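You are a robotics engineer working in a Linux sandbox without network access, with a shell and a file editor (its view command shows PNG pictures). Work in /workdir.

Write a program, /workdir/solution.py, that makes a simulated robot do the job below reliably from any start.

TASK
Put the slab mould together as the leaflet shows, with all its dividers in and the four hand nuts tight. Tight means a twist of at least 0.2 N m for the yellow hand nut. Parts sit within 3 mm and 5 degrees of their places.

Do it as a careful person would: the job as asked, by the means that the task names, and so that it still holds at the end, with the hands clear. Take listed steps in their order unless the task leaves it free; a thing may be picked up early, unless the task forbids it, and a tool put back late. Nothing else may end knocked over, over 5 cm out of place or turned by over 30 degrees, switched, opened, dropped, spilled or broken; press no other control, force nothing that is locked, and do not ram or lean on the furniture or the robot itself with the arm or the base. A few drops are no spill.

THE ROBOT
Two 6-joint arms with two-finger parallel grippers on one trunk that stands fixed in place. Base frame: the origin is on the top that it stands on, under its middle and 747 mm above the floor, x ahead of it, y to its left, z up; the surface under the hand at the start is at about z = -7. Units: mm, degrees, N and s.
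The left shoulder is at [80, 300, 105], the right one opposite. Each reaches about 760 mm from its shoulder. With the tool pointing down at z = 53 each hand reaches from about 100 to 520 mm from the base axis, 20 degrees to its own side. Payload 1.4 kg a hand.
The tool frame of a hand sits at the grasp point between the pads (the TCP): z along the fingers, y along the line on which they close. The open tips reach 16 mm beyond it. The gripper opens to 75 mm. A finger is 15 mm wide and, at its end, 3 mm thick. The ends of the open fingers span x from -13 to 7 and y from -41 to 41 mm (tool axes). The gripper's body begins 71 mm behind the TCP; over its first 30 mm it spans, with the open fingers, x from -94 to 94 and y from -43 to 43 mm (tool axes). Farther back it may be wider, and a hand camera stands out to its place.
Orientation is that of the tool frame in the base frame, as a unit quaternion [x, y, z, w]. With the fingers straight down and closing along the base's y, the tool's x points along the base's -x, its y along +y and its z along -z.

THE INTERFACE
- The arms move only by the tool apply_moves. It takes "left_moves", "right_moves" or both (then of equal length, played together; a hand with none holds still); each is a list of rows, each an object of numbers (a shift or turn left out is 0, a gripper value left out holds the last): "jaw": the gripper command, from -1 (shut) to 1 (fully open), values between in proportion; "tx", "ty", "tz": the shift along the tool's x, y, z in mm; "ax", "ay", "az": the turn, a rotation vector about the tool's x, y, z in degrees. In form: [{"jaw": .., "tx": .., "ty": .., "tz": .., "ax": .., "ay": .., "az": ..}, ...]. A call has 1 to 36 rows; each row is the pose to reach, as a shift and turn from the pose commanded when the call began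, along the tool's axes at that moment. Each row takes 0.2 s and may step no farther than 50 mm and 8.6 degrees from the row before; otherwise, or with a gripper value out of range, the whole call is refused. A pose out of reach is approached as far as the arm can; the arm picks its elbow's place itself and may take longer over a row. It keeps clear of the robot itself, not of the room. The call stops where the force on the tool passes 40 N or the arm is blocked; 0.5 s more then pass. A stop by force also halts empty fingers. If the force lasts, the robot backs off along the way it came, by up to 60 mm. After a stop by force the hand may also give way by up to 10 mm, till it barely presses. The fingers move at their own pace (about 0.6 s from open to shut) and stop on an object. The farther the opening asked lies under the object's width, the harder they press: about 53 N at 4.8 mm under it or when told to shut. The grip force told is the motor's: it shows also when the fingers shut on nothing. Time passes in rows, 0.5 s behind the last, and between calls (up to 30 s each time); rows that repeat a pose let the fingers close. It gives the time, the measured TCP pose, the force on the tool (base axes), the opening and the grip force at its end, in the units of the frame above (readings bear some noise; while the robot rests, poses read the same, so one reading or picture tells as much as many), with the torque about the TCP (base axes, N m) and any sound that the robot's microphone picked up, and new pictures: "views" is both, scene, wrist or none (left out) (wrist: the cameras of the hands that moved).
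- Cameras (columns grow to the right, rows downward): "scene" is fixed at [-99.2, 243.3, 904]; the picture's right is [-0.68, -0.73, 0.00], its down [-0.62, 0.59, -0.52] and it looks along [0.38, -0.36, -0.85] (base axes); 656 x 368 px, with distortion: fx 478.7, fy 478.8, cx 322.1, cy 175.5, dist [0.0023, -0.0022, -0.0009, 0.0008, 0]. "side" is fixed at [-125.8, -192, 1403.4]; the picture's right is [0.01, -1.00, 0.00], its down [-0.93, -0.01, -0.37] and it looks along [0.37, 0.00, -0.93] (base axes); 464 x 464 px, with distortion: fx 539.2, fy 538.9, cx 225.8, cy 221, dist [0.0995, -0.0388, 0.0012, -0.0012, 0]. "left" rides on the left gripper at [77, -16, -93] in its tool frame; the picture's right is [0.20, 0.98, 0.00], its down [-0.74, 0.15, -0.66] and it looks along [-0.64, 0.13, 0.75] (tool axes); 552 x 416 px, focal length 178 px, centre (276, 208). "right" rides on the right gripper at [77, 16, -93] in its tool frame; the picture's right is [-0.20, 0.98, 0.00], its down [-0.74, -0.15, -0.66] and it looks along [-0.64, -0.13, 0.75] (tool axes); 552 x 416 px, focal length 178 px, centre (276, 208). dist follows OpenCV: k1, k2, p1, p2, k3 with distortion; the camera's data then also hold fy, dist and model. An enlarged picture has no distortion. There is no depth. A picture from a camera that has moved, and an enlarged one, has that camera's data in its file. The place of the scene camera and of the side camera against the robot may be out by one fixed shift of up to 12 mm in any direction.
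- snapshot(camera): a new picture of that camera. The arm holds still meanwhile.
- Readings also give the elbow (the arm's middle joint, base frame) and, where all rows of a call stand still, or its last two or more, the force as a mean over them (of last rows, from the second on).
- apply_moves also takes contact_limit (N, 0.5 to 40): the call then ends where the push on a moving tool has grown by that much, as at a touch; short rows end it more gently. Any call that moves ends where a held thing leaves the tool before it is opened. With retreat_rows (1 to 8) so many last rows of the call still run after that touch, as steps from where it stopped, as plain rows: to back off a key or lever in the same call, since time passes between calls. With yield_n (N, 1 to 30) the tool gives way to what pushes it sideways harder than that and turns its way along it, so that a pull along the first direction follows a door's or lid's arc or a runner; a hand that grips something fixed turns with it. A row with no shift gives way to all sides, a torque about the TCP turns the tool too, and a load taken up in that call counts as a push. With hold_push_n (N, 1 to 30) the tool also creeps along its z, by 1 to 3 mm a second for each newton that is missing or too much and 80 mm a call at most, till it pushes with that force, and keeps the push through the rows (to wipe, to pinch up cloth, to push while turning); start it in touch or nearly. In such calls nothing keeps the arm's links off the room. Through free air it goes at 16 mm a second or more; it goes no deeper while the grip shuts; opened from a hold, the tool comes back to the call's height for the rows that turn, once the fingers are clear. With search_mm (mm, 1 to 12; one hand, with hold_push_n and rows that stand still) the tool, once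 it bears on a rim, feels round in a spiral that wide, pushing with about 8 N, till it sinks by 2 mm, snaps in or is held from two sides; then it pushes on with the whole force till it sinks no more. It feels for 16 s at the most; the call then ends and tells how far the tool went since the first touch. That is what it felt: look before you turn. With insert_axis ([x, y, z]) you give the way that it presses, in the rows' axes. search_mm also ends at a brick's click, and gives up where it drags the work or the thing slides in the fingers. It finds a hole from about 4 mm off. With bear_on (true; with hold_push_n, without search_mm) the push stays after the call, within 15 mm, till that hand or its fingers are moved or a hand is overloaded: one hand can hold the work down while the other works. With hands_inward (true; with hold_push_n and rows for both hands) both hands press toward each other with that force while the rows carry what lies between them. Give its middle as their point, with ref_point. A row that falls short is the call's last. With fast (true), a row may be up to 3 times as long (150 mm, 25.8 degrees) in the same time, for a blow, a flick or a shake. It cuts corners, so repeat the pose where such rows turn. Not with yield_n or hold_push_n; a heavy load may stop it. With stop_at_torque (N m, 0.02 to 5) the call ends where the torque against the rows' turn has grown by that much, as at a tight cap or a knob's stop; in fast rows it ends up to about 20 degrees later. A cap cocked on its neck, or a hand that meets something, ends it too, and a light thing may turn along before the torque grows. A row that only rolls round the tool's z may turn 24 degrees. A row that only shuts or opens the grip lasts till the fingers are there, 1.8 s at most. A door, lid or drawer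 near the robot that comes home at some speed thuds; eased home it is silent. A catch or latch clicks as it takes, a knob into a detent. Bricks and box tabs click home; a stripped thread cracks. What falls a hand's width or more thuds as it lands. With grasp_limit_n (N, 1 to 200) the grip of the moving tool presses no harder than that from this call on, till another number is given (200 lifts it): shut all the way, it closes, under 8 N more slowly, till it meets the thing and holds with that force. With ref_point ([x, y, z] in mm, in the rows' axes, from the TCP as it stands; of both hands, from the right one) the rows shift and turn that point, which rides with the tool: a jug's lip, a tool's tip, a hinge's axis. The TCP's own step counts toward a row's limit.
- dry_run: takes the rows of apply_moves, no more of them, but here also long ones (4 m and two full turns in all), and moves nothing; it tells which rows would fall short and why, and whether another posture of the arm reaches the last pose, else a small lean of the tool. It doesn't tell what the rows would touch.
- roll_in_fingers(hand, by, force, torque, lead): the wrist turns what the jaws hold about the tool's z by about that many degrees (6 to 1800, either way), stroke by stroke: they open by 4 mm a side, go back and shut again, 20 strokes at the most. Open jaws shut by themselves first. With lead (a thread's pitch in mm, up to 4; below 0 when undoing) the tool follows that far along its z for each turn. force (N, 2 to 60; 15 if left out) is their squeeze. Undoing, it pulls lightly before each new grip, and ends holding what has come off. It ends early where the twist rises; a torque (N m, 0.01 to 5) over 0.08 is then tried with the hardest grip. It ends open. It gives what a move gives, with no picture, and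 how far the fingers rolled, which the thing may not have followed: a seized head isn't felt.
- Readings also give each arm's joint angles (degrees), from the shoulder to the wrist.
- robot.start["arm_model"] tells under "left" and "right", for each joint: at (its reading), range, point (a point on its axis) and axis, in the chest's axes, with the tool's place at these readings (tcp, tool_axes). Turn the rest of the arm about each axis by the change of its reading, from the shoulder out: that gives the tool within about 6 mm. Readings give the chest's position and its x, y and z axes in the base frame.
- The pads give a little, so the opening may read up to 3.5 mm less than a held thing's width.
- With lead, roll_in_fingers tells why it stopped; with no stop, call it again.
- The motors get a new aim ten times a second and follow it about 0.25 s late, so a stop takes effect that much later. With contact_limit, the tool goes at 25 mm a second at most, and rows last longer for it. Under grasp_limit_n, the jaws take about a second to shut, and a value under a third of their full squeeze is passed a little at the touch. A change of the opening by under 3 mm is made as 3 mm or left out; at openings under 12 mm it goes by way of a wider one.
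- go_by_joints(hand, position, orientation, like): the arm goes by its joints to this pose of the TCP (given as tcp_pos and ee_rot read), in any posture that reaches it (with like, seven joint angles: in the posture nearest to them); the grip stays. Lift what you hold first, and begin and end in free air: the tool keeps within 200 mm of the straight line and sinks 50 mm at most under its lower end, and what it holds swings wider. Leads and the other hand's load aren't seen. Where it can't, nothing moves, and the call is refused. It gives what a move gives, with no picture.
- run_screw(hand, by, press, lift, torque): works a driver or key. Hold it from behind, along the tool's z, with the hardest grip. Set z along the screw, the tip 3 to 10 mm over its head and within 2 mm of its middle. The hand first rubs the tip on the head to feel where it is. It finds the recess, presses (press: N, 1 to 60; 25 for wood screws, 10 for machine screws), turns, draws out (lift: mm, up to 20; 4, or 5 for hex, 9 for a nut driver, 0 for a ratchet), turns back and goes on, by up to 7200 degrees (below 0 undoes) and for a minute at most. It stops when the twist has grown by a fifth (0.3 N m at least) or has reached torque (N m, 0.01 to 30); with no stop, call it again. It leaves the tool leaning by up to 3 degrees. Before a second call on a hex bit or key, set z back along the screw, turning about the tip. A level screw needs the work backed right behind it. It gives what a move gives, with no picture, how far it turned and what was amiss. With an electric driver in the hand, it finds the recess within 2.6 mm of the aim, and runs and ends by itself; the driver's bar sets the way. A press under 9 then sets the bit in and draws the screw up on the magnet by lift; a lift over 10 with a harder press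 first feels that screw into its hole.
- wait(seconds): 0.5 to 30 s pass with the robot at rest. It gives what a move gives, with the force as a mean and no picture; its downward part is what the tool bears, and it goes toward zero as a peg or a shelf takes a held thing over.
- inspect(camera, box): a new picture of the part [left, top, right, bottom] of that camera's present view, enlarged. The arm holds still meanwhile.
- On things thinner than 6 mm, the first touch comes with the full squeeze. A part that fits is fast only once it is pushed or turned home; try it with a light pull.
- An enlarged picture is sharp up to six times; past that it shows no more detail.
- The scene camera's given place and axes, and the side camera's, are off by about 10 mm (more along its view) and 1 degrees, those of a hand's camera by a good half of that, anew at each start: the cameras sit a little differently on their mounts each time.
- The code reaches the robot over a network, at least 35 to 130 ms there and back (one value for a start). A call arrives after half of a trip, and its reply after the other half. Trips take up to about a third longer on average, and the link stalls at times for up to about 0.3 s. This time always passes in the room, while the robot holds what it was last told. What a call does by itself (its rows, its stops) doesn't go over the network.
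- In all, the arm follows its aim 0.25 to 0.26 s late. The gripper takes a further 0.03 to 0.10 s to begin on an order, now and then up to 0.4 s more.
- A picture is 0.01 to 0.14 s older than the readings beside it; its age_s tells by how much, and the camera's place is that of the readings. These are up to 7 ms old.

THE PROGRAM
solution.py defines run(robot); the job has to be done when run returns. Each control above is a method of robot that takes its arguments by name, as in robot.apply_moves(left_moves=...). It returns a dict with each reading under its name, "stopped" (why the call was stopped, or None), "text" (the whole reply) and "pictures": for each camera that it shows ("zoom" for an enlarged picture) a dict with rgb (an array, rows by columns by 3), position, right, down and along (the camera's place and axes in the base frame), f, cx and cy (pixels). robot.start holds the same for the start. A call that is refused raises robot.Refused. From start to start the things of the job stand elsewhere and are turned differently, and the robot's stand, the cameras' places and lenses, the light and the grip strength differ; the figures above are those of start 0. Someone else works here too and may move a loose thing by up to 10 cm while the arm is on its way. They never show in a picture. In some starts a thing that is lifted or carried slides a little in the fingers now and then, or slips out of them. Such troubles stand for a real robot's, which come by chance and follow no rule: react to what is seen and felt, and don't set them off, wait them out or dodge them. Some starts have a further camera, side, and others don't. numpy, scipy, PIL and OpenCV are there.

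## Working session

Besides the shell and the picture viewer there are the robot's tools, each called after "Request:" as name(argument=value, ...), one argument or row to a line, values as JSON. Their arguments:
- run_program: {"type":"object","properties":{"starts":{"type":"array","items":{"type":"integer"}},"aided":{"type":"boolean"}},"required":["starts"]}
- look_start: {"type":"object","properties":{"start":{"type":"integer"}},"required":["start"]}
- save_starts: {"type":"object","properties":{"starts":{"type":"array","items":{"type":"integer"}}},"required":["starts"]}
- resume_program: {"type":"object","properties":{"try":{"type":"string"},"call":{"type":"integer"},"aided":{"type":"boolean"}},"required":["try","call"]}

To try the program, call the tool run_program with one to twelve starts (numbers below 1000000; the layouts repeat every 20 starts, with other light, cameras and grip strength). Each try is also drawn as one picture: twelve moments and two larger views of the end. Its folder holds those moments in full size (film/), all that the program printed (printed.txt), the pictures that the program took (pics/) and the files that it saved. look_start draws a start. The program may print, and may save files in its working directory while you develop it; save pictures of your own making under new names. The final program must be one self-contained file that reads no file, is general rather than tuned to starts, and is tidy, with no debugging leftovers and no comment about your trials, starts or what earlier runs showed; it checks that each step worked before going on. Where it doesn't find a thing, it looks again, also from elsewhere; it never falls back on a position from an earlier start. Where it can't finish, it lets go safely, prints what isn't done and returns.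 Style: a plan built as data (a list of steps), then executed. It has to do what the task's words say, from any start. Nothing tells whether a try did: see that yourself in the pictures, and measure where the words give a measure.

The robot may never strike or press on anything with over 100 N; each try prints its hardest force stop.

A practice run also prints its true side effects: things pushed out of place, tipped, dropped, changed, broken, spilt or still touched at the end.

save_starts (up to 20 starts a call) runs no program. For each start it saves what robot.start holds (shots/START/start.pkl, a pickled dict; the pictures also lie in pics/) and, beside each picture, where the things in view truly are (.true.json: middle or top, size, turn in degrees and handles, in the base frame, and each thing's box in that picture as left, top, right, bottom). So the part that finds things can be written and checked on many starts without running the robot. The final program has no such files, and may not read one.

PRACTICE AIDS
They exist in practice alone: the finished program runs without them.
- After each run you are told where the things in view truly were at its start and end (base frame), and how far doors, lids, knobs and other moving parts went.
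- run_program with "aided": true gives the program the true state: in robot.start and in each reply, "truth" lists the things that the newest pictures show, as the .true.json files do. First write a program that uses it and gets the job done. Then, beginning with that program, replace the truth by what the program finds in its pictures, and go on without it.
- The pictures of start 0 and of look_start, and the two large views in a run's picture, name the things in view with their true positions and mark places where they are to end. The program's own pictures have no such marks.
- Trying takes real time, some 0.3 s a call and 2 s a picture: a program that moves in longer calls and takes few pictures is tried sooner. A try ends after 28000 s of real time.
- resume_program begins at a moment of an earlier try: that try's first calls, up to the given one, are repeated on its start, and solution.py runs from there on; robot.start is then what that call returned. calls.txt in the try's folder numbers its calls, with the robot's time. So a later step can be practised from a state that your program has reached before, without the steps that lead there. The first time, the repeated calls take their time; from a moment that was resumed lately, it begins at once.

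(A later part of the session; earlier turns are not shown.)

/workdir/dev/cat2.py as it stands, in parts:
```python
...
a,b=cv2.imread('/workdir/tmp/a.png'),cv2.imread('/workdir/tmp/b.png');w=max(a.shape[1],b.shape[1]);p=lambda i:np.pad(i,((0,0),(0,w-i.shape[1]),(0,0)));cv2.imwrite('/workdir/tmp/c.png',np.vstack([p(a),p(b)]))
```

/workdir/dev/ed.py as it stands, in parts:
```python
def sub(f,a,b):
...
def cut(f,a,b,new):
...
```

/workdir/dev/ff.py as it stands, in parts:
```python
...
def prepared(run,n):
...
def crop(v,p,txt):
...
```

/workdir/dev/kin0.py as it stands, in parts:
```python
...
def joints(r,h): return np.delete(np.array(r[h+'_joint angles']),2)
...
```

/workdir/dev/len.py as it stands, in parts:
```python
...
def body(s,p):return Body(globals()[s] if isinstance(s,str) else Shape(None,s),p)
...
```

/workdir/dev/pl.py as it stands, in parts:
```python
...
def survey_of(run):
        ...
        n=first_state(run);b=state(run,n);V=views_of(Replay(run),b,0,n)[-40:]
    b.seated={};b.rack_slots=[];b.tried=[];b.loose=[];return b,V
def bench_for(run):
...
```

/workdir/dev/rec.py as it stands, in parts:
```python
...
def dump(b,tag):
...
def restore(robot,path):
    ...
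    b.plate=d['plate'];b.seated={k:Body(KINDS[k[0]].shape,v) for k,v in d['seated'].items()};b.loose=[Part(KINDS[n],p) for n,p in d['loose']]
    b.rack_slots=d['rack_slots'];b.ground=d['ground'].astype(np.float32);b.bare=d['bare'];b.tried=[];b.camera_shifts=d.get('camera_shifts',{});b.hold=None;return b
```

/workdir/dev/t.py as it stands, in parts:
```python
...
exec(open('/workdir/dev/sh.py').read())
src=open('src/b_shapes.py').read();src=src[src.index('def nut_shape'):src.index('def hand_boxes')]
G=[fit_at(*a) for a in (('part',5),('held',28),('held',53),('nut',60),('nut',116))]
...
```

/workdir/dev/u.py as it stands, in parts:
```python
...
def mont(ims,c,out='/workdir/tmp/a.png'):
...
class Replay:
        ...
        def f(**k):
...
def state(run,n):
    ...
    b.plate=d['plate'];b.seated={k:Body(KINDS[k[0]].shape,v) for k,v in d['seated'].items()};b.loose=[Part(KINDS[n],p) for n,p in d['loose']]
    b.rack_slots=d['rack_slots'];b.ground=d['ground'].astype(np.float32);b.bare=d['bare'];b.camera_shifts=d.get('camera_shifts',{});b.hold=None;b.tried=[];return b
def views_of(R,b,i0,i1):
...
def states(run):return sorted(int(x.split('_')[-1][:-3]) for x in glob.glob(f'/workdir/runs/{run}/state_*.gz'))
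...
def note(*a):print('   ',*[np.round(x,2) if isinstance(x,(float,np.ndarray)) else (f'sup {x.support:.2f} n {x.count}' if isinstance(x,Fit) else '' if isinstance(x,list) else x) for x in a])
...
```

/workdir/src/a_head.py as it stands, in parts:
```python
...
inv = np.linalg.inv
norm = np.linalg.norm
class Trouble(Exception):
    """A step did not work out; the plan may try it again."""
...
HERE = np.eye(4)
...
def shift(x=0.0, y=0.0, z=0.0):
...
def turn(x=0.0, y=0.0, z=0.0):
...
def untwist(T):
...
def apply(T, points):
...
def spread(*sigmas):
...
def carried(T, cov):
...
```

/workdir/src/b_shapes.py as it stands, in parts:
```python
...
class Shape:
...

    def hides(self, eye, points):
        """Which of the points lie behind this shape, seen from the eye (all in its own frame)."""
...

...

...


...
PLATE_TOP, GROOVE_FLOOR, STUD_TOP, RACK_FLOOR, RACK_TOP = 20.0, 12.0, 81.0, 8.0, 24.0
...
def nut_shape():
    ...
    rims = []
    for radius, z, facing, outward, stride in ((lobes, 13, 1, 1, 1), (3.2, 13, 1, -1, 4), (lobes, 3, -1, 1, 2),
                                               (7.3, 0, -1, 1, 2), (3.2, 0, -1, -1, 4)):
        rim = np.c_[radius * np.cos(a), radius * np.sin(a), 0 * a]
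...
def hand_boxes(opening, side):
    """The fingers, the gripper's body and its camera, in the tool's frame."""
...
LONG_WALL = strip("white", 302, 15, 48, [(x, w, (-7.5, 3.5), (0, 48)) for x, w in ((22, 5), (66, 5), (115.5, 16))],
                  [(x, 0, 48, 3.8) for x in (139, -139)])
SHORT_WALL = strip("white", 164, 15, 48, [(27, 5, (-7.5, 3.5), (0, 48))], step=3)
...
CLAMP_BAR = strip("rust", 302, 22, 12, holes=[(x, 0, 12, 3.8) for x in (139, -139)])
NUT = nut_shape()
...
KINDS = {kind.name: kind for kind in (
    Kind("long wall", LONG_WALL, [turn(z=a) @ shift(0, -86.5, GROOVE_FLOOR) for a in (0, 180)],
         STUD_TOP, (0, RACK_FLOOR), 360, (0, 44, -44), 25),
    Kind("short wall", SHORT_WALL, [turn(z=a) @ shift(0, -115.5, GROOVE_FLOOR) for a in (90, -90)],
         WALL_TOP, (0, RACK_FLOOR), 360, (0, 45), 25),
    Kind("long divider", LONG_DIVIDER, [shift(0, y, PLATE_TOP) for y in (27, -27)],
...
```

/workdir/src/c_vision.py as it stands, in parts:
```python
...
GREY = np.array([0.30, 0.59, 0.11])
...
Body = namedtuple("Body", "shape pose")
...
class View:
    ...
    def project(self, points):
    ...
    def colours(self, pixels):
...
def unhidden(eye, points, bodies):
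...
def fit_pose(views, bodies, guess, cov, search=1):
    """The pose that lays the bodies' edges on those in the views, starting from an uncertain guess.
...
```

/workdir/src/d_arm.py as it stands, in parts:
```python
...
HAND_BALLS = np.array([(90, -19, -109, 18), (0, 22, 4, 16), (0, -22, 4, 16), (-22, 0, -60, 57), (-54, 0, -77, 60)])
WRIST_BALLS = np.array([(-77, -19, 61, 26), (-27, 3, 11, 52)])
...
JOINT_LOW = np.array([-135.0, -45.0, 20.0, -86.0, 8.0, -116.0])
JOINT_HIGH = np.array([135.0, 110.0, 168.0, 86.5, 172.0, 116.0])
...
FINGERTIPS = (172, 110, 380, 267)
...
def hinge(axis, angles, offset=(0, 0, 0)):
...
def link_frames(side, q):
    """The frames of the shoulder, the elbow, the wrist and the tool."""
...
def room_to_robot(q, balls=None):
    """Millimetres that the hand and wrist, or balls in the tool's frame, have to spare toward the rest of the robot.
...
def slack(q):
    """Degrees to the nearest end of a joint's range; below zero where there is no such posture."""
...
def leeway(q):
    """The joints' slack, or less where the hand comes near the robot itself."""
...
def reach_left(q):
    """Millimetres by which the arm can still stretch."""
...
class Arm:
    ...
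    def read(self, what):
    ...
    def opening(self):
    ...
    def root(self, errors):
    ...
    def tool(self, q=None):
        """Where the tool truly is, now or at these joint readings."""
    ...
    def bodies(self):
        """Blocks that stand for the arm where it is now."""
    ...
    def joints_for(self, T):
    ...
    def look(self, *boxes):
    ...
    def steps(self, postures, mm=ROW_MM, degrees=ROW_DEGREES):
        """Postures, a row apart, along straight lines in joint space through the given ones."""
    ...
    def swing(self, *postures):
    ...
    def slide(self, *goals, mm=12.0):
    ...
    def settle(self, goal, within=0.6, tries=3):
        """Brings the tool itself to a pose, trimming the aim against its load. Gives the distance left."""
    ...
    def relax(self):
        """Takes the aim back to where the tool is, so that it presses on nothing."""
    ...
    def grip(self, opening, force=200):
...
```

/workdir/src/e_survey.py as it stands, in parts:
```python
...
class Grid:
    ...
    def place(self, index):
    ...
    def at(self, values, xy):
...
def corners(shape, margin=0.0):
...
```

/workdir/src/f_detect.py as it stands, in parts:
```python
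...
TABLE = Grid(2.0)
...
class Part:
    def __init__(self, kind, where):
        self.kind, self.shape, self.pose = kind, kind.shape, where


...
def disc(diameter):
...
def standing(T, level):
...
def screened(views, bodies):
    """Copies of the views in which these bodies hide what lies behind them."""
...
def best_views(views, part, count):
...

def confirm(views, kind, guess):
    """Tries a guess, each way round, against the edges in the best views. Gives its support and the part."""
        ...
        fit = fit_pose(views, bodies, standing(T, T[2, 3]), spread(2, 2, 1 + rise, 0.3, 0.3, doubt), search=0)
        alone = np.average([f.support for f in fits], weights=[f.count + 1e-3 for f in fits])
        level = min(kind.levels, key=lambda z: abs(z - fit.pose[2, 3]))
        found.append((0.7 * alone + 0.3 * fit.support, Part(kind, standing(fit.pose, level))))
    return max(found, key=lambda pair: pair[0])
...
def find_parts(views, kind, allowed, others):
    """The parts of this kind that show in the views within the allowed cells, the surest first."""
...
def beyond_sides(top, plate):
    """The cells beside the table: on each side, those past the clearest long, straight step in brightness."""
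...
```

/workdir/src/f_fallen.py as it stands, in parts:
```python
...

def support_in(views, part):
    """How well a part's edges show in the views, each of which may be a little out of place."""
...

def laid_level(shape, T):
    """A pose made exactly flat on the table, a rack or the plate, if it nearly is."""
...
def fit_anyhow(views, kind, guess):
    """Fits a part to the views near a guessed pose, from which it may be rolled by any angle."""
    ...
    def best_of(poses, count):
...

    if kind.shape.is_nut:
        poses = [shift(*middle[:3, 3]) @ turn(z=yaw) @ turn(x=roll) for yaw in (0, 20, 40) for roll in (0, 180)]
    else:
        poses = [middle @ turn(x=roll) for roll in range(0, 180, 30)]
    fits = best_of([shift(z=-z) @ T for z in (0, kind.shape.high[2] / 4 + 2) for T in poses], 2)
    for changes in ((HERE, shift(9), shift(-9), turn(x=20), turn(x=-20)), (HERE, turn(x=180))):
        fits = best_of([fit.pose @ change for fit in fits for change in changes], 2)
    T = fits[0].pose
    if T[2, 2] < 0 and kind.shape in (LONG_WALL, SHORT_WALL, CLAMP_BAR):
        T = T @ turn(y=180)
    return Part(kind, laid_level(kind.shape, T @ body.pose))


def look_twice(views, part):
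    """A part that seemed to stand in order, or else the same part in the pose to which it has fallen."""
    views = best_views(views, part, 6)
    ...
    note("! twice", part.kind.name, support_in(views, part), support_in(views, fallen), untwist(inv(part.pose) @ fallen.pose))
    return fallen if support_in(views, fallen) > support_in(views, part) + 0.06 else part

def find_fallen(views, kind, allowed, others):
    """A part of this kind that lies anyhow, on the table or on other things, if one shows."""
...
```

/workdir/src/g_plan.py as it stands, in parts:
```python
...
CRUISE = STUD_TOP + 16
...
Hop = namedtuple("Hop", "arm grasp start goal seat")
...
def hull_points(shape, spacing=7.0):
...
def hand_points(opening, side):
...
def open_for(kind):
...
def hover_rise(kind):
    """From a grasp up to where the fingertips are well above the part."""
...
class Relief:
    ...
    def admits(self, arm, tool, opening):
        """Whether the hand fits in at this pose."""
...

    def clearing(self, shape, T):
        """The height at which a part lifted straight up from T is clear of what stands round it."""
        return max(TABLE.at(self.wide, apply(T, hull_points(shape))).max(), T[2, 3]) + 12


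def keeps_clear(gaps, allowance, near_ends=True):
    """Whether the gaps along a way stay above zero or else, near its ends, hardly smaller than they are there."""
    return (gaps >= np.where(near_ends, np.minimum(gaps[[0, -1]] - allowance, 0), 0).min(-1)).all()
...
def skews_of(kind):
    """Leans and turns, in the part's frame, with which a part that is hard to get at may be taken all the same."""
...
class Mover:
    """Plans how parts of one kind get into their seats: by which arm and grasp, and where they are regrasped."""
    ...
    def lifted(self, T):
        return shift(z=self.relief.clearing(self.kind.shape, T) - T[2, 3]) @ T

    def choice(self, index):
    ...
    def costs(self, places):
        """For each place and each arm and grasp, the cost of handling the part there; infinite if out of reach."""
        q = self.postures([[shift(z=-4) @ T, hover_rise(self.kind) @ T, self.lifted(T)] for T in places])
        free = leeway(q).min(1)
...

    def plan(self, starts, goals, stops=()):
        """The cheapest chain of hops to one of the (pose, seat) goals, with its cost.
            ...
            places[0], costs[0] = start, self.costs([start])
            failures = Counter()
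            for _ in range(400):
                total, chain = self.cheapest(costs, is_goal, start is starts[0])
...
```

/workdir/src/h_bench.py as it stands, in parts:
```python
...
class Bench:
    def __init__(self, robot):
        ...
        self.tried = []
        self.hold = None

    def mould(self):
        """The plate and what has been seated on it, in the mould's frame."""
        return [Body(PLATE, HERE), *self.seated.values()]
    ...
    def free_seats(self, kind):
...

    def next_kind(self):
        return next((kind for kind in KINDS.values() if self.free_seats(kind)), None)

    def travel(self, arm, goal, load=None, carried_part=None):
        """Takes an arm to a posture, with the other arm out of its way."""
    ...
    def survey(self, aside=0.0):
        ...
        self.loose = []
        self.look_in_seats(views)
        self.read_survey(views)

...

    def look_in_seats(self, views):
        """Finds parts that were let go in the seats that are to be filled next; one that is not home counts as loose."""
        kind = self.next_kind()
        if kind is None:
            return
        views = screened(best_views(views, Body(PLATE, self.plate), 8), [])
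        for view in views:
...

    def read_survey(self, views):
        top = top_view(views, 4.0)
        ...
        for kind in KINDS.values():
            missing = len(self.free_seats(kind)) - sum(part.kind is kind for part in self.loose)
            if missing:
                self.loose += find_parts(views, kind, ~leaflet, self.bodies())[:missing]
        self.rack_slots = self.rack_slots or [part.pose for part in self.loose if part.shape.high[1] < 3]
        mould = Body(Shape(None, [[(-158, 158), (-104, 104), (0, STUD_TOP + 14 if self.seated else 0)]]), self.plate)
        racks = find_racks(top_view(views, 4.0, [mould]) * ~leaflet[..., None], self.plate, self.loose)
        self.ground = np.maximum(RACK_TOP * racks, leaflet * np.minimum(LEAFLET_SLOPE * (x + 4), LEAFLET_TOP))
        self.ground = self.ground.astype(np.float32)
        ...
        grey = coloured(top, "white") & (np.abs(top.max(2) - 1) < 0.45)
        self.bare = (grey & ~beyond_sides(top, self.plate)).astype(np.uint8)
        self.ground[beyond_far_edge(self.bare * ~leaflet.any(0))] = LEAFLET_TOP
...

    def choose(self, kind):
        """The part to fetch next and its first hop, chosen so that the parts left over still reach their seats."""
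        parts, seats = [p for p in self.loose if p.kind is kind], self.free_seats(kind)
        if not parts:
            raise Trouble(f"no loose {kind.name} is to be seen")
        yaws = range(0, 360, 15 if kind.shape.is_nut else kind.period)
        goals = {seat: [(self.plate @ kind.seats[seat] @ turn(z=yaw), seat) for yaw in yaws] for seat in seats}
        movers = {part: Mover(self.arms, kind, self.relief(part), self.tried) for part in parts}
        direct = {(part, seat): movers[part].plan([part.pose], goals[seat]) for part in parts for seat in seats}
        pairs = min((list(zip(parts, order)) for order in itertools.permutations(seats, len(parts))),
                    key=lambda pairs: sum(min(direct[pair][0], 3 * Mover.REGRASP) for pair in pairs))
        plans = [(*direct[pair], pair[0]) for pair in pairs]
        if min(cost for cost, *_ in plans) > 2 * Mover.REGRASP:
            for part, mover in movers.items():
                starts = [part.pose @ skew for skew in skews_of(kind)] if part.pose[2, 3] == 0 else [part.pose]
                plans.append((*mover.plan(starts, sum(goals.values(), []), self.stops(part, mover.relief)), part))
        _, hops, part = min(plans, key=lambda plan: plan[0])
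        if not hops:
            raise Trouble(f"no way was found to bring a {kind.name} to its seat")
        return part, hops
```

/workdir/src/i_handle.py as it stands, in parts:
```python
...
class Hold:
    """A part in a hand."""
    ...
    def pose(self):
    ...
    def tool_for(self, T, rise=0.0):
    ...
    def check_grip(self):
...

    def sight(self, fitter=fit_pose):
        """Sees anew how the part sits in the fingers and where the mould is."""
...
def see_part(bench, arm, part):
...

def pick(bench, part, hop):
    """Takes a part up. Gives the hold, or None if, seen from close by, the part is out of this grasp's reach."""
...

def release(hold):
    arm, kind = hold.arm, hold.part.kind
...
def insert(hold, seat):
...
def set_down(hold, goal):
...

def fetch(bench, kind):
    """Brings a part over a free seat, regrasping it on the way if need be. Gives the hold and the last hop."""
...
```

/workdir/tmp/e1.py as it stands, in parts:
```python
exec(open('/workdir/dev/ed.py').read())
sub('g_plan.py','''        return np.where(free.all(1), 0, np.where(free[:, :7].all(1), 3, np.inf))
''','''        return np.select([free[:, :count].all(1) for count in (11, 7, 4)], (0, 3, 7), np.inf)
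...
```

View /workdir/tmp/c.png

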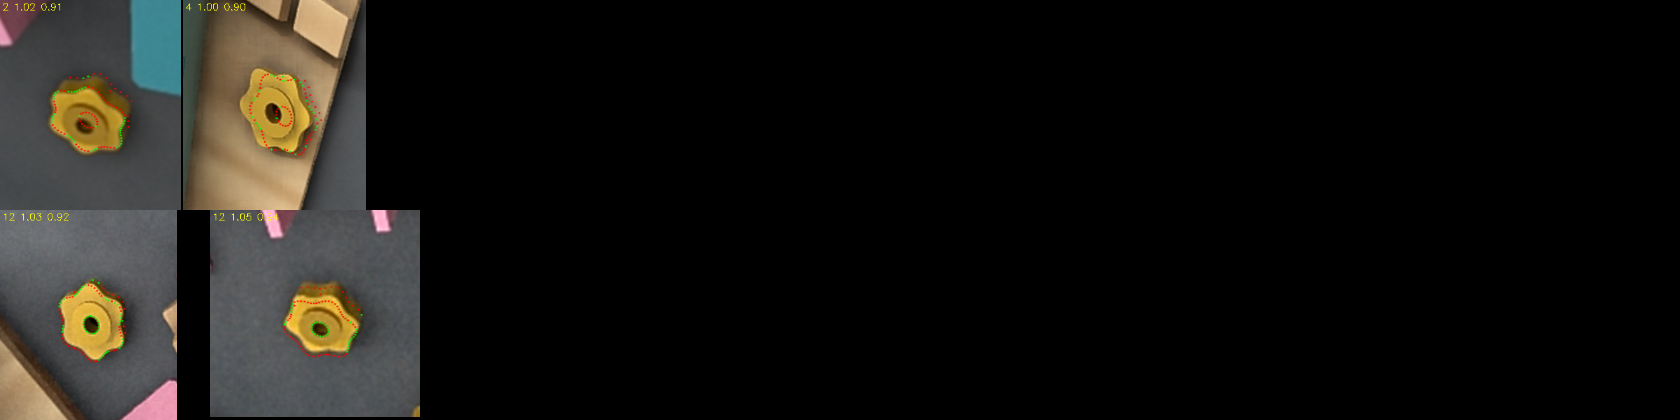

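```bash
cd /workdir && cat > /tmp/e.py <<'E'
exec(open('/workdir/dev/ed.py').read())
sub('f_detect.py','''def confirm(views, kind, guess):''','''def joint_support(fits):
    """The mean support of fits to single views, or less if they rest on few edges."""
    return sum(fit.support * fit.count for fit in fits) / max(sum(fit.count for fit in fits), 120)


def confirm(views, kind, guess):''')
sub('f_detect.py','''        alone = np.average([f.support for f in fits], weights=[f.count + 1e-3 for f in fits])
''','')
sub('f_detect.py','0.7 * alone +','0.7 * joint_support(fits) +')
cut('f_fallen.py','def support_in(','def laid_level','''def fit_singly(views, part):
    """Fits a part to each of the views, which may each be a little out of place."""
    return [fit_pose([view], [Body(part.shape, HERE)], part.pose, carried(inv(part.pose) @ view.pose, view.cov), 0)
            for view in views]


def support_in(views, part):
    return joint_support(fit_singly(views, part))


def shows_boss(views, part):
    """Whether a nut that seems to stand upright has its boss on top: its upper face is then not plain."""
    ring = (hinge(2, np.arange(0, 360, 15)) @ np.array([(r, 0, 13, 1) for r in np.arange(5.5, 9.6, 0.5)]).T)[:, :3]
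    shades = []
    for view, fit in zip(views, fit_singly(views, part)):
        points = apply(fit.pose, ring.swapaxes(1, 2))
        grey = view.colours(view.project(points)) @ GREY
        shades += list((np.ptp(grey, axis=1) / grey.max())[unhidden(view.pose[:3, 3], points[:, 4], view.screens)])
    return np.percentile(shades,[25,50,75]) if shades else 0


''')
E
python3 /tmp/e.py; cat > dev/fl.py <<'E'
__name__='x'
exec(open('/workdir/dev/ff.py').read())
ims=[];note=lambda *a:0
for a in sys.argv[2:]:
    run,n=(a.split(':')+[0])[:2];n=int(n) or states(run)[-1 if run[:3]=='025' else 0];b,V,allowed=prepared(run,n)
    for _ in range(len(b.free_seats(HAND_NUT))-sum(p.kind is HAND_NUT for p in b.loose)):b.loose+=find_fallen(V,HAND_NUT,allowed,b.bodies())
    for p in list(b.loose):
        if not p.shape.is_nut:continue
        W=best_views(screened(V,b.bodies(p)),p,6);B=[Body(NUT,HERE)];T=fit_anyhow(W,HAND_NUT,shift(z=8)@p.pose).pose
        if T[2,2]<0:T=T@shift(z=16)@turn(x=180)
        p.pose=T;s=shows_boss(W[:3],p)
        print(a,T[:3,3].round(1),(s*100).round(1),flush=True)
        if run[:3]=='026' and n>1000:ims+=[crop(v,p,a[9:]) for v in W[:3]]
if ims:mont(ims,8,sys.argv[1])
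E
export OMP_NUM_THREADS=1; time (python3 dev/fl.py tmp/a.png  026_start103:1407 026_start111:1796 025_start{0,2,4,5} > /tmp/1 2>&1 & python3 dev/fl.py tmp/b.png 025_start{6,8,12,14} 026_start10{0,1,2} >/tmp/2 2>&1; wait); cat /tmp/1 /tmp/2 | sed 's/  */ /g; s/_start/_/'
```

```text
026_103:1407 [ 362.3 -114.8 20. ] [11.5 24.2 38. ]
026_111:1796 [340.2 -72.3 20. ] [ 6.9 17.4 28.8]
025_0 [153.9 189.6 0. ] [1.4 1.8 2.3]
025_0 [641.6 127.4 0. ] [2.8 3.8 5.5]
025_0 [454.7 -1.9 0. ] [1.8 3.1 6.1]
025_0 [ 359.8 -287.7 58.3] [1.2 1.6 1.9]
025_2 [272.5 380. 0. ] [1. 1.3 1.6]
025_2 [553.8 216.1 0. ] [1.5 1.9 3. ]
025_2 [624.1 315. 0. ] [1.8 2.9 4.4]
025_2 [477.7 305.7 0. ] [14.7 29.7 39.6]
025_4 [488.6 355.5 0. ] [0.8 1.2 1.7]
025_4 [508.7 167.1 0. ] [1. 1.6 2.4]
025_4 [365.9 312.6 8. ] [ 5.4 12. 25.4]
025_4 [358.3 166.5 8. ] [3.1 5.1 8.4]
025_5 [223.1 562.7 0. ] [0.8 1.2 1.7]
025_5 [508.5 693.6 0. ] [2.3 3.5 5.3]
025_5 [574.6 673.7 0. ] [2.7 4.5 6. ]
025_5 [315.2 131.3 20. ] [1.7 2.5 3.8]
025_6 [519.9 536.5 0. ] [1.2 1.7 2.4]
025_6 [277.1 181.9 0. ] [1.5 2.2 3.3]
025_6 [649.9 289.8 0. ] [2.8 3.9 6.7]
025_6 [430.9 146. 20. ] [2.1 2.9 4.2]
025_8 [425.4 416.9 0. ] [1.4 1.9 2.6]
025_8 [145. 209.1 0. ] [1.4 1.7 2.3]
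025_8 [159.8 254.8 0. ] [10.3 13.1 19.3]
025_8 [234.7 113.6 0. ] [10.2 27.3 41.5]
025_12 [507. 184.3 0. ] [1.6 2.6 3.3]
025_12 [ 75.6 146.9 0. ] [0.9 1.2 1.8]
025_12 [241.4 57.7 0. ] [ 7.5 17.8 37.5]
025_12 [456.3 141.9 -2.7] [19.7 32.5 45.4]
025_14 [270.3 535.5 0. ] [1.3 1.6 2. ]
025_14 [157.9 330.3 0. ] [1.4 1.7 2.2]
025_14 [119.4 479.2 0. ] [1.1 1.5 2.2]
025_14 [496.5 350.7 0. ] [1.4 2.2 3. ]
026_100 [534.5 120.1 0. ] [0.4 1.3 2.2]
026_100 [654.7 107.3 0. ] [2.3 3.5 5.2]
026_100 [166.3 168.4 0. ] [0.7 0.9 1.4]
026_100 [101.7 75.5 0. ] [0.7 0.9 1.6]
026_101 [532.3 426.8 0. ] [1.4 1.9 2.7]
026_101 [559.1 515.4 0. ] [1.4 1.8 2.7]
026_101 [330. 576.2 4.3] [0.7 1. 1.7]
026_101 [367.7 624.5 3. ] [1.2 1.8 2.9]
026_102 [509.2 336. 0. ] [2. 2.6 3.2]
026_102 [571.4 205.1 0. ] [1.8 2.8 4.2]
026_102 [643.3 304.6 0. ] [2.8 3.7 5. ]
026_102 [160.2 467.3 0. ] [1.7 2.3 2.9]
real	1m30.982s
user	2m53.432s
sys	0m1.349s
```

View /workdir/tmp/a.png

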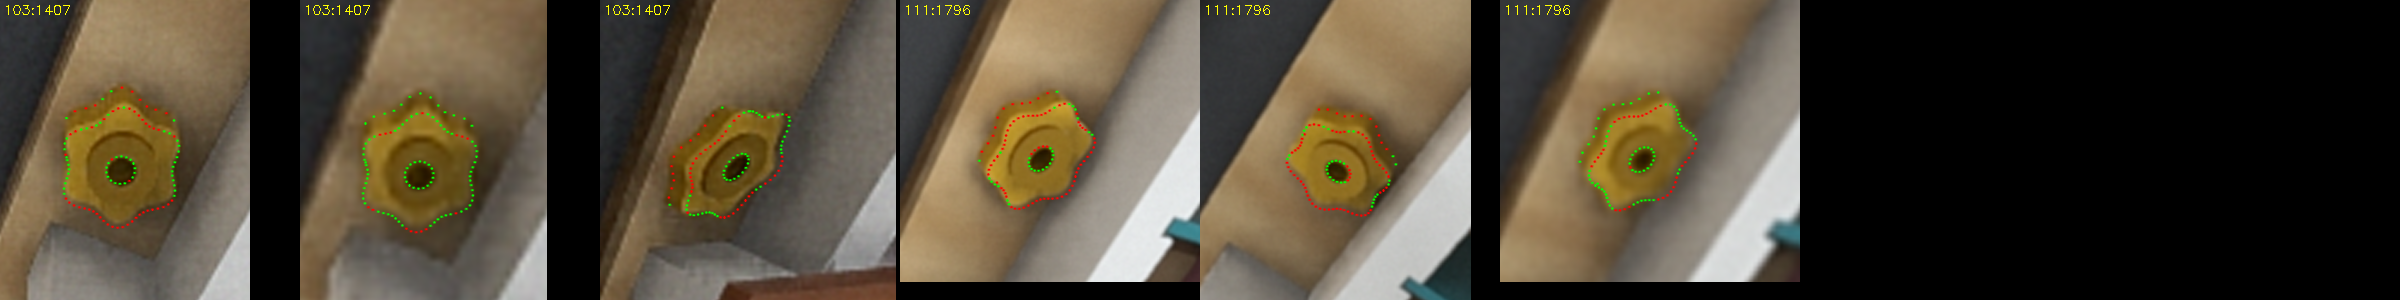

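```bash
cd /workdir && cat > /tmp/e.py <<'E'
exec(open('/workdir/dev/ed.py').read())
# shapes
sub('b_shapes.py','''(lobes, 3, -1, 1, 2),
                                               (7.3, 0, -1, 1, 2), (3.2, 0, -1, -1, 4)):''','''
                                               (lobes, 3, -1, 1, 2), (3.2, 0.5, -1, -1, 4)):''')
sub('b_shapes.py','(3.2, 13, 1, -1, 4), \n','(3.2, 13, 1, -1, 4),\n')
sub('b_shapes.py','''    def hides(self''','''    def moved(self, T):
        """This shape after a shift and some quarter turns."""
        shape = copy.copy(self)
        shape.boxes = np.sort(apply(T, self.boxes.swapaxes(1, 2)).swapaxes(1, 2), axis=2)
        shape.low, shape.high = np.sort(apply(T, [self.low, self.high]), axis=0)
        shape.samples = self.samples @ T[:3, :3].T
        shape.samples[:, 0] += T[:3, 3]
        return shape

    def hides(self''')
sub('f_detect.py','''        self.kind, self.shape, self.pose = kind, kind.shape, where
''','''        self.kind, self.pose = kind, where

    @property
    def shape(self):
        return self.kind.shape

    def is_astray(self):
        """Whether it does not stand as such parts are laid out, and so may be in the way of others."""
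        return self.pose[2, 2] < 0.999 or self.pose[2, 3] not in self.kind.levels
''')
# detection
sub('f_fallen.py','return np.percentile(shades,[25,50,75]) if shades else 0','return len(shades) > 0 and np.median(shades) > 0.08')
cut('f_fallen.py','    if kind.shape.is_nut:\n        poses','    return Part(kind, laid_level','''    if kind.shape.is_nut:
        poses = [shift(*middle[:3, 3]) @ turn(z=yaw) for yaw in (0, 20, 40)]
    else:
        poses = [middle @ turn(x=roll) for roll in range(0, 180, 30)]
    fits = best_of([shift(z=-z) @ T for z in (0, kind.shape.high[2] / 4 + 2) for T in poses], 2)
    changes = (HERE, shift(9), shift(-9), turn(x=20), turn(x=-20))
    fits = best_of([fit.pose @ change for fit in fits for change in changes], 2)
    T = fits[0].pose
    if not kind.shape.is_nut:
        T = best_of([fit.pose @ turn(x=roll) for fit in fits for roll in (0, 180)], 1)[0].pose
    elif shows_boss(views[:3], Part(kind, T @ body.pose)):
        T = T @ shift(z=2) @ turn(x=180)
    if T[2, 2] < 0 and kind.shape in (LONG_WALL, SHORT_WALL, CLAMP_BAR):
        T = T @ turn(y=180)
''')
sub('f_fallen.py','''    return fallen if support_in(views, fallen) > support_in(views, part) + 0.06 else part''','''    overturned = part.shape.is_nut and fallen.pose[2, 2] < 0
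    return fallen if overturned or support_in(views, fallen) > support_in(views, part) + 0.08 else part''')
sub('h_bench.py','''        self.rack_slots = self.rack_slots or [part.pose for part in self.loose if part.shape.high[1] < 3]
''','''        beside = beyond_sides(top, self.plate)
        if self.has_handled:
            self.look_for_fallen(views, ~leaflet & ~beside & (self.ground <= RACK_TOP))
        self.rack_slots = self.rack_slots or [part.pose for part in self.loose if part.shape.high[1] < 3]
''')
sub('h_bench.py','''        self.ground = np.maximum(RACK_TOP * racks, leaflet''','''        racks = RACK_TOP * racks - (RACK_TOP - RACK_FLOOR) * cv2.erode(racks, disc(50))
        self.ground = np.maximum(racks, leaflet''')
sub('h_bench.py','grey & ~beyond_sides(top, self.plate)','grey & ~beside')
sub('h_bench.py','''        self.hold = None

    def mould''','''        self.hold = None
        self.last_gripped = None

    def mould''')
sub('h_bench.py','''        if self.has_handled:
            self.look_for_fallen(views, ~leaflet''','''        if self.last_gripped:
            self.look_for_fallen(views, KINDS[self.last_gripped], ~leaflet''')
sub('h_bench.py','''    def read_survey(self''','''    def look_for_fallen(self, views, kind, allowed):
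        self.loose = [look_twice(screened(views, self.bodies(part)), part)
                      if part.kind is kind and not part.is_astray() else part for part in self.loose]
        for _ in range(self.missing(kind)):
            self.loose += find_fallen(views, kind, allowed, self.bodies())

    def read_survey(self''')
sub('h_bench.py','''            missing = len(self.free_seats(kind)) - sum(part.kind is kind for part in self.loose)
            if missing:
                self.loose += find_parts(views, kind, ~leaflet, self.bodies())[:missing]''','''            if self.missing(kind):
                self.loose += find_parts(views, kind, ~leaflet, self.bodies())[:self.missing(kind)]''')
cut('h_bench.py','    def next_kind','    def travel','''    def missing(self, kind):
        return len(self.free_seats(kind)) - sum(part.kind is kind for part in self.loose)

    def goals(self, kind, seats):
        """The poses in which a part fits these seats, each with its seat."""
        yaws = range(0, 360, 15 if kind.shape.is_nut else kind.period)
        return [(self.plate @ kind.seats[seat] @ turn(z=yaw), seat) for seat in seats for yaw in yaws]

''')
sub('h_bench.py','''        kind = self.next_kind()
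        if kind is None:
            return
''','')
sub('h_bench.py','''        self.look_in_seats(views)
''','''        if self.last_gripped:
            self.look_in_seats(views, KINDS[self.last_gripped])
''')
sub('h_bench.py','''    def look_in_seats(self, views):
        """Finds parts that were let go in the seats that are to be filled next; one that is not home counts as loose."""''','''    def look_in_seats(self, views, kind):
        """Finds parts that were let go in their seats; one that is not home counts as loose."""''')
cut('h_bench.py','    def choose(self',None,'''    def choose(self, kind):
        """The part to fetch next and its hops, if any; chosen so that the parts left over still reach their seats."""
        parts, seats = [p for p in self.loose if p.kind is kind], self.free_seats(kind)
        if not parts:
            raise Trouble(f"no loose {kind.name} is to be seen")
        parts = [part for part in parts if part.is_astray()][:1] or parts
        if parts[0].pose[2, 2] < 0.75:
            return parts[0], None
        movers = {part: Mover(self.arms, kind, self.relief(part), self.tried) for part in parts}
        direct = {(part, seat): movers[part].plan([part.pose], self.goals(kind, [seat]))
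                  for part in parts for seat in seats}
        pairs = min((list(zip(parts, order)) for order in itertools.permutations(seats, len(parts))),
                    key=lambda pairs: sum(min(direct[pair][0], 3 * Mover.REGRASP) for pair in pairs))
        plans = [(*direct[pair], pair[0]) for pair in pairs]
        if min(cost for cost, *_ in plans) > 2 * Mover.REGRASP:
            for part, mover in movers.items():
                starts = [part.pose @ skew for skew in skews_of(kind)] if part.pose[2, 3] == 0 else [part.pose]
                plans.append((*mover.plan(starts, self.goals(kind, seats), self.stops(part, mover.relief)), part))
        _, hops, part = min(plans, key=lambda plan: plan[0])
        return part, hops
''')
# planning
cut('g_plan.py','    def clearing(self','def keeps_clear','''    def clearing(self, shape, T):
        """The rise that takes a part from T to where it is clear of what stands round it."""
        points = apply(T, hull_points(shape))
        return shift(z=max((TABLE.at(self.wide, points) - points[:, 2]).max() + 12, 0))


''')
sub('g_plan.py','return shift(z=self.relief.clearing(self.kind.shape, T) - T[2, 3]) @ T','return self.relief.clearing(self.kind.shape, T) @ T')
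sub('g_plan.py','[shift(z=-4) @ T, hover_rise(self.kind) @ T,','[T @ shift(z=-4), T @ hover_rise(self.kind),')
sub('g_plan.py','def plan(self, starts, goals, stops=()):','def plan(self, starts, goals, stops=(), first_choice=None):')
sub('g_plan.py','''            failures = Counter()
''','''            if first_choice is not None:
                costs[0, np.arange(costs.shape[1]) != first_choice] = np.inf
            failures = Counter()
''')
# handling
cut('i_handle.py','def pick(bench','def release(hold)','''def close_on(bench, arm, part, where, grasp):
    """Brings the open hand from over a part down to its grasp. Gives the hold that shutting it will make."""
    goal = where @ shift(z=-2.5 * (part.shape.high[2] < 6)) @ grasp
    arm.slide(where @ shift(z=3) @ grasp)
    if arm.settle(goal, 1.2, 2) > 4 and arm.settle(goal, 3, 3) > 5:
        raise Trouble(f"something keeps the fingers from the {part.kind.name}")
    return Hold(bench, arm, part, grasp, inv(arm.tool()) @ where)


def pick(bench, part, hop):
    """Takes a part up. Gives the hold, or None if, seen from close by, the part is out of this grasp's reach."""
    arm, skew = hop.arm, inv(part.pose) @ hop.start
    hover = hover_rise(part.kind) @ skew @ hop.grasp
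    bench.tried.append(hop.start @ hop.grasp)
    arm.jaw = open_for(part.kind)
    bench.travel(arm, arm.joints_for(part.pose @ hover))
    for _ in range(3):
        seen = see_part(bench, arm, part)
        moved = norm((seen - part.pose)[:2, 3])
        part.pose = pose(seen[:3, :3], (*seen[:2, 3], part.pose[2, 3]))
        if leeway(arm.joints_for(seen @ np.array([hover, skew @ hop.grasp]))).min() < -0.5:
            return None
        arm.slide(seen @ hover)
        if moved < 6:
            break
    bench.hold = hold = close_on(bench, arm, part, seen @ skew, hop.grasp)
    bench.last_gripped = part.kind.name
    arm.grip(0)
    note("gripped", arm.opening(), untwist(hop.grasp @ hold.in_tool))
    hold.check_grip()
    lift(hold)
    return hold


def lift(hold):
    rise = hold.bench.relief(hold.part).clearing(hold.part.shape, hold.pose())
    hold.arm.slide(rise @ hold.arm.tool(), mm=10)
    hold.check_grip()


def carry(hold, goal):
    """Brings the held part over its goal, clear of what stands round it."""
    part = hold.part
    posture = hold.arm.joints_for(hold.bench.relief(part).clearing(part.shape, goal) @ hold.tool_for(goal))
    if slack(posture) < -3:
        raise Trouble(f"the {part.kind.name} sits in the fingers so that it can't reach its goal")
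    hold.travel(np.clip(posture, JOINT_LOW, JOINT_HIGH))


''')
sub('i_handle.py','''    def sight(self, fitter''','''    def travel(self, posture):
        self.bench.travel(self.arm, posture, apply(self.in_tool, hull_points(self.part.shape)), self.part)
        self.check_grip()

    def sight(self, fitter''')
s=open('/workdir/src/i_handle.py').read();i=s.index('def fetch(bench');open('/workdir/src/i_handle.py','w').write(s[:i].rstrip()+'\n')
open('/workdir/src/i_pass.py','w').write('''

# ---------------------------------------------------------------- passing a fallen part from hand to hand

FOREARM_BALLS = np.array([(-30, 0, z, 62) for z in (0, 80, 160, 240)])


def rolled(kind, roll):
    """What a kind becomes when it lies rolled about its length, and the frame of the part within its new one."""
    frame = turn(x=roll) @ turn(z=90 * kind.shape.is_nut)
    ends = apply(frame, corners(kind.shape))
    frame = shift(0, -ends[:, 1].mean(), -ends[:, 2].min()) @ frame
    shape = kind.shape.moved(frame)
    holds = [x for x in (0, 30, -30, 60, -60, 90, -90) if abs(x) < shape.high[0] - 10]
    return kind._replace(shape=shape, holds=holds, tips=max(shape.high[2] - 20, 1.5)), frame


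def arm_balls(arm, q):
    """The middles and radii of balls that stand for an arm in these postures, without its fingers."""
    frames = arm.root(arm.errors) @ np.array(link_frames(arm.side, q + arm.errors[6:12])[1:])
    groups = FOREARM_BALLS, WRIST_BALLS, HAND_BALLS[HAND_BALLS[:, 2] < 0]
    balls = np.concatenate([np.c_[apply(T, group[:, :3] * (1, arm.side, 1)), group[:, 3]]
                            for poses, group in zip(frames, groups) for T in poses])
    return balls[:, :3], balls[:, 3]


class Share:
    """One hand's share in passing a part. Its way leads from a posture well aside to near the part and onto it."""

    def __init__(self, arm, grasp, kind, frame=HERE):
        self.arm, self.grasp, self.kind, self.frame = arm, grasp, kind, frame
        self.tools = inv(frame) @ np.array([hover_rise(kind) @ shift(z=12) @ grasp, grasp])
        self.openings = round(2 * kind.shape.high[1]), round(open_for(kind))
        self.way = None

    def postures(self, places):
        """For each place of the part, the postures near it and at it, and the room that these leave the joints."""
        q = self.arm.joints_for(places[:, None] @ self.tools)
        return q, np.fmin(leeway(q), reach_left(q) / 3).min(1)

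    def fingers_meet(self, other):
        margin = -2.5 if self.kind.shape.is_nut else 8
        points = np.concatenate([hand_points(opening, self.arm.side) for opening in self.openings])
        points = apply(inv(other.tools[1]) @ self.tools[1], points)[:, None]
        boxes = np.concatenate([hand_boxes(opening, other.arm.side) for opening in other.openings])
        return ((points > boxes[..., 0] - margin) & (points < boxes[..., 1] + margin)).all(2).any()

    def way_is_clear(self, other, relief):
        """Whether it may come and go, both with the part and empty, past the other hand that holds the part."""
        arm, shape = self.arm, self.kind.shape
        way = np.array([self.way[0], *arm.steps(self.way[:2], 25, 8), self.way[2]])
        tools, load = arm.tool(way), apply(inv(self.grasp), hull_points(shape, 15))
        hand, borne = [np.array([apply(T, points) for T in tools])
                       for points in (hand_points(self.openings[1], arm.side), load)]
        from_part = apply(self.grasp @ inv(tools[-1]), hand[:-1])
        (mine, my_radii), (theirs, their_radii) = arm_balls(arm, way), arm_balls(other.arm, other.way[2:])
        gaps = [leeway(way), room_to_robot(way, np.c_[load * (1, arm.side, 1), np.zeros(len(load))]),
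                *(points[..., 2] - TABLE.at(relief.wide, points) - 20 for points in (hand, borne)),
                np.maximum(shape.low - from_part, from_part - shape.high).max(-1) - 14,
                norm(mine[:, None] - theirs, axis=2) - my_radii[:, None] - their_radii - 8]
        return all(gap.min() > 0 for gap in gaps)

    def leave(self, bench):
        """Goes back along its way; an empty hand goes on to its parking place."""
        arm = self.arm
        if bench.hold.arm is arm:
            return arm.swing(self.way[1], self.way[0])
        here = arm.relax()
        arm.grip(self.openings[1])
        if norm((here - arm.tool(self.way[2]))[:3, 3]) < 40:
            arm.slide(here @ inv(self.tools[1]) @ self.tools[0])
        if norm((here - arm.tool(PARKED))[:3, 3]) > 40:
            arm.swing(self.way[0], PARKED)


def givers_for(bench, part, relief):
    """The ways in which a hand can take a part as it lies, the best first."""
    options = []
    for roll in (0, 90, 180, 270):
        kind, frame = rolled(part.kind, roll)
        lying = part.pose @ inv(frame)
        if lying[2, 2] > 0.55:
            mover = Mover(bench.arms, kind, relief, bench.tried)
            for index, cost in enumerate(mover.costs([lying])[0]):
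                arm, grasp = mover.choice(index)
                if cost < np.inf and relief.admits(arm, lying @ grasp, open_for(kind)):
                    options.append((cost - 10 * lying[2, 2], Share(arm, grasp, kind, frame)))
    return [share for _, share in sorted(options, key=lambda option: option[0])]


def find_meeting(giver, taker, places, relief):
    """Gives both hands ways to one of these places of the part, if there are any. Tells whether there are."""
    rng = np.random.default_rng(0)
    (giving, room), (taking, other_room) = giver.postures(places), taker.postures(places)
    room = np.minimum(room, other_room)
    for best in np.argsort(-room)[:min(40, (room > 7).sum())]:
        for share, postures in ((giver, giving), (taker, taking)):
            heading, stoop, roll = rng.uniform((-25, -15, -30), (15, 20, 30))
            aside = (heading, stoop, 88 - stoop, 85, 90, np.clip(postures[best, 0, 5] + roll, -105, 105))
            share.way = np.array([aside, *postures[best]])
        if giver.way_is_clear(taker, relief) and taker.way_is_clear(giver, relief):
            return True
    return False


def plan_pass(bench, part):
    """A hand that picks the part up as it lies, one that takes it over upright, and that one's hop onward."""
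    kind, relief = part.kind, bench.relief(part)
    mover = Mover(bench.arms, kind, relief, bench.tried)
    goals, stops = bench.goals(kind, bench.free_seats(kind)), bench.stops(part, relief)
    onward = np.minimum(mover.costs([T for T, _ in goals]).min(0), np.tile(mover.grasp_costs, 2) + 2 * Mover.REGRASP)
    anywhere = np.tile(HERE, (30000, 1, 1))
    anywhere[:, :3, :3] = Rotation.random(len(anywhere), 0).as_matrix()
    anywhere[:, :3, 3] = np.random.default_rng(0).uniform((180, -120, 150), (380, 120, 320), (len(anywhere), 3))
    for giver in givers_for(bench, part, relief)[:16]:
        places = anywhere[giver.postures(anywhere)[1] > 7]
        for index in np.argsort(onward):
            taker = Share(*mover.choice(index), kind)
            if taker.arm is giver.arm or taker.fingers_meet(giver) or not find_meeting(giver, taker, places, relief):
                continue
            start = taker.arm.tool(taker.way[0]) @ inv(taker.grasp)
            _, hops = mover.plan([standing(start, CRUISE - 15)], goals, stops, index)
            if hops:
                return giver, taker, hops[0]
    raise Trouble(f"no way was found to bring a {kind.name} to its seat")


def take_over(bench, given, giver, taker):
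    """Looks at the part in the other hand, grasps it and has the other hand let go."""
    arm, part = taker.arm, Part(taker.kind, given.pose() @ giver.frame)
    for doubt in (spread(7, 7, 7, 3, 4, 4), spread(2, 2, 2, 1.5, 1.5, 1.5)):
        views = screened(arm.look(FINGERTIPS), giver.arm.bodies())
        fit = fit_pose(views, [Body(part.shape, HERE)], part.pose, doubt, len(views))
        note("offered", views, [Body(part.shape, HERE)], fit, untwist(inv(part.pose) @ fit.pose))
        if fit.support < 0.5 or fit.count < 40:
            raise Trouble(f"the {part.kind.name} can't be made out in the other hand")
        part.pose = fit.pose
        arm.slide(part.pose @ hover_rise(part.kind) @ taker.grasp)
    hold = close_on(bench, arm, part, part.pose, taker.grasp)
    arm.grip(0)
    note("taken", arm.opening(), giver.arm.opening(), arm.read("wrist_force"))
    hold.check_grip()
    bench.hold = hold
    bench.loose[bench.loose.index(given.part)] = part
    return hold


def pass_over(bench, part, giver, taker):
    """Picks a part up with one hand and passes it to the other. Gives the hold, or None as picking up may."""
    lying = Part(giver.kind, part.pose @ inv(giver.frame))
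    bench.loose[bench.loose.index(part)] = lying
    given = pick(bench, lying, Hop(giver.arm, giver.grasp, lying.pose, None, None))
    if given is None:
        raise Trouble(f"the {part.kind.name} lies out of reach")
    given.travel(giver.way[0])
    try:
        giver.arm.swing(*giver.way[1:])
        given.check_grip()
        taker.arm.jaw = open_for(part.kind)
        taker.arm.swing(*taker.way[:2])
        return take_over(bench, given, giver, taker)
    finally:
        for share in sorted((giver, taker), key=lambda share: share.arm is bench.hold.arm):
            share.leave(bench)


def fetch(bench, kind):
    """Brings a part over a free seat, regrasping it on the way if need be. Gives the hold and the last hop."""
    for _ in range(8):
        part, hops = bench.choose(kind)
        if hops:
            hop = hops[0]
            note("hop", kind.name, hop.arm.name, untwist(hop.grasp @ turn(y=180)), hop.seat, hop.goal[:3, 3])
            hold = pick(bench, part, hop)
        else:
            giver, taker, hop = plan_pass(bench, part)
            note("hop", kind.name, "pass", giver.arm.name, untwist(giver.grasp @ turn(y=180)), untwist(hop.grasp @ turn(y=180)), giver.way[2], taker.way[2], hop.seat)
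            hold = pass_over(bench, part, giver, taker)
        if hold is None:
            continue
        bench.tried.append(hop.goal @ hop.grasp)
        carry(hold, hop.goal)
        if hop.seat is not None:
            return hold, hop
        set_down(hold, hop.goal)
        release(hold)
    raise Trouble(f"the {kind.name} gets no nearer to its seat")


def fit_part(bench, kind):
    """Puts one more wall, divider or bar into its seat."""
    hold, hop = fetch(bench, kind)
    seat = inv(bench.plate) @ hop.goal
    insert(hold, seat)
    release(hold)
    confirm_seated(bench, hop, hold.part, seat)
''')
E
python3 /tmp/e.py; sed -i 's/b.hold=None;b.tried=\[\];return b/b.hold=None;b.tried=[];b.last_gripped=None;return b/' dev/u.py; sed -i 's/b.hold=None;return b/b.hold=None;b.last_gripped=None;return b/' dev/rec.py; sed -i 's/b.seated={};b.rack_slots=\[\]/b.last_gripped=None;b.seated={};b.rack_slots=[]/' dev/pl.py
cat > dev/fd.py <<'E'
# detects fallen parts in recorded surveys and stores the benches
__name__='x'
exec(open('/workdir/dev/ff.py').read())
ims=[];note=lambda *a:0
for a in sys.argv[2:]:
    run,n=(a.split(':')+[0])[:2];n=int(n) or states(run)[-1];b,V,allowed=prepared(run,n)
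    b.loose=[];b.read_survey(V)
    for k in KINDS.values():
        if run[:3]=='025' or b.missing(k):b.look_for_fallen(V,k,allowed)
    print(a,n,'missing',[k.name for k in KINDS.values() if b.missing(k)],flush=True)
    pickle.dump((run,n,[(p.kind.name,p.pose) for p in b.loose],b.ground,b.bare),open(f'tmp/fallen_{run}.pkl','wb'))
    for p in b.loose:
        if p.is_astray():ims+=[cv2.resize(crop(v,p,a[9:]+f' {p.kind.name} z{p.pose[2,3]:.0f} {p.pose[2,2]:.2f}'),None,fx=.85,fy=.85) for v in best_views(screened(V,b.bodies(p)),p,1)]
mont(ims,8,sys.argv[1])
E
export OMP_NUM_THREADS=1; time (python3 dev/fd.py tmp/a.png  026_start103:1407 026_start111:1534 025_start{0,2,4,5} > /tmp/1 2>&1 & python3 dev/fd.py tmp/b.png 024_start89:435 025_start{6,8,12,14} >/tmp/2 2>&1; wait); cat /tmp/1 /tmp/2 | sed 's/  */ /g; s/_start/_/'; python3 dev/cat2.py
```

```text
026_103:1407 1407 missing []
026_111:1534 1534 missing []
025_0 735 missing []
025_2 745 missing ['long divider']
025_4 534 missing ['short divider']
025_5 754 missing []
024_89:435 435 missing []
025_6 763 missing []
025_8 795 missing ['short divider']
025_12 714 missing []
025_14 715 missing []
real	4m20.856s
user	8m29.179s
sys	0m3.237s
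```

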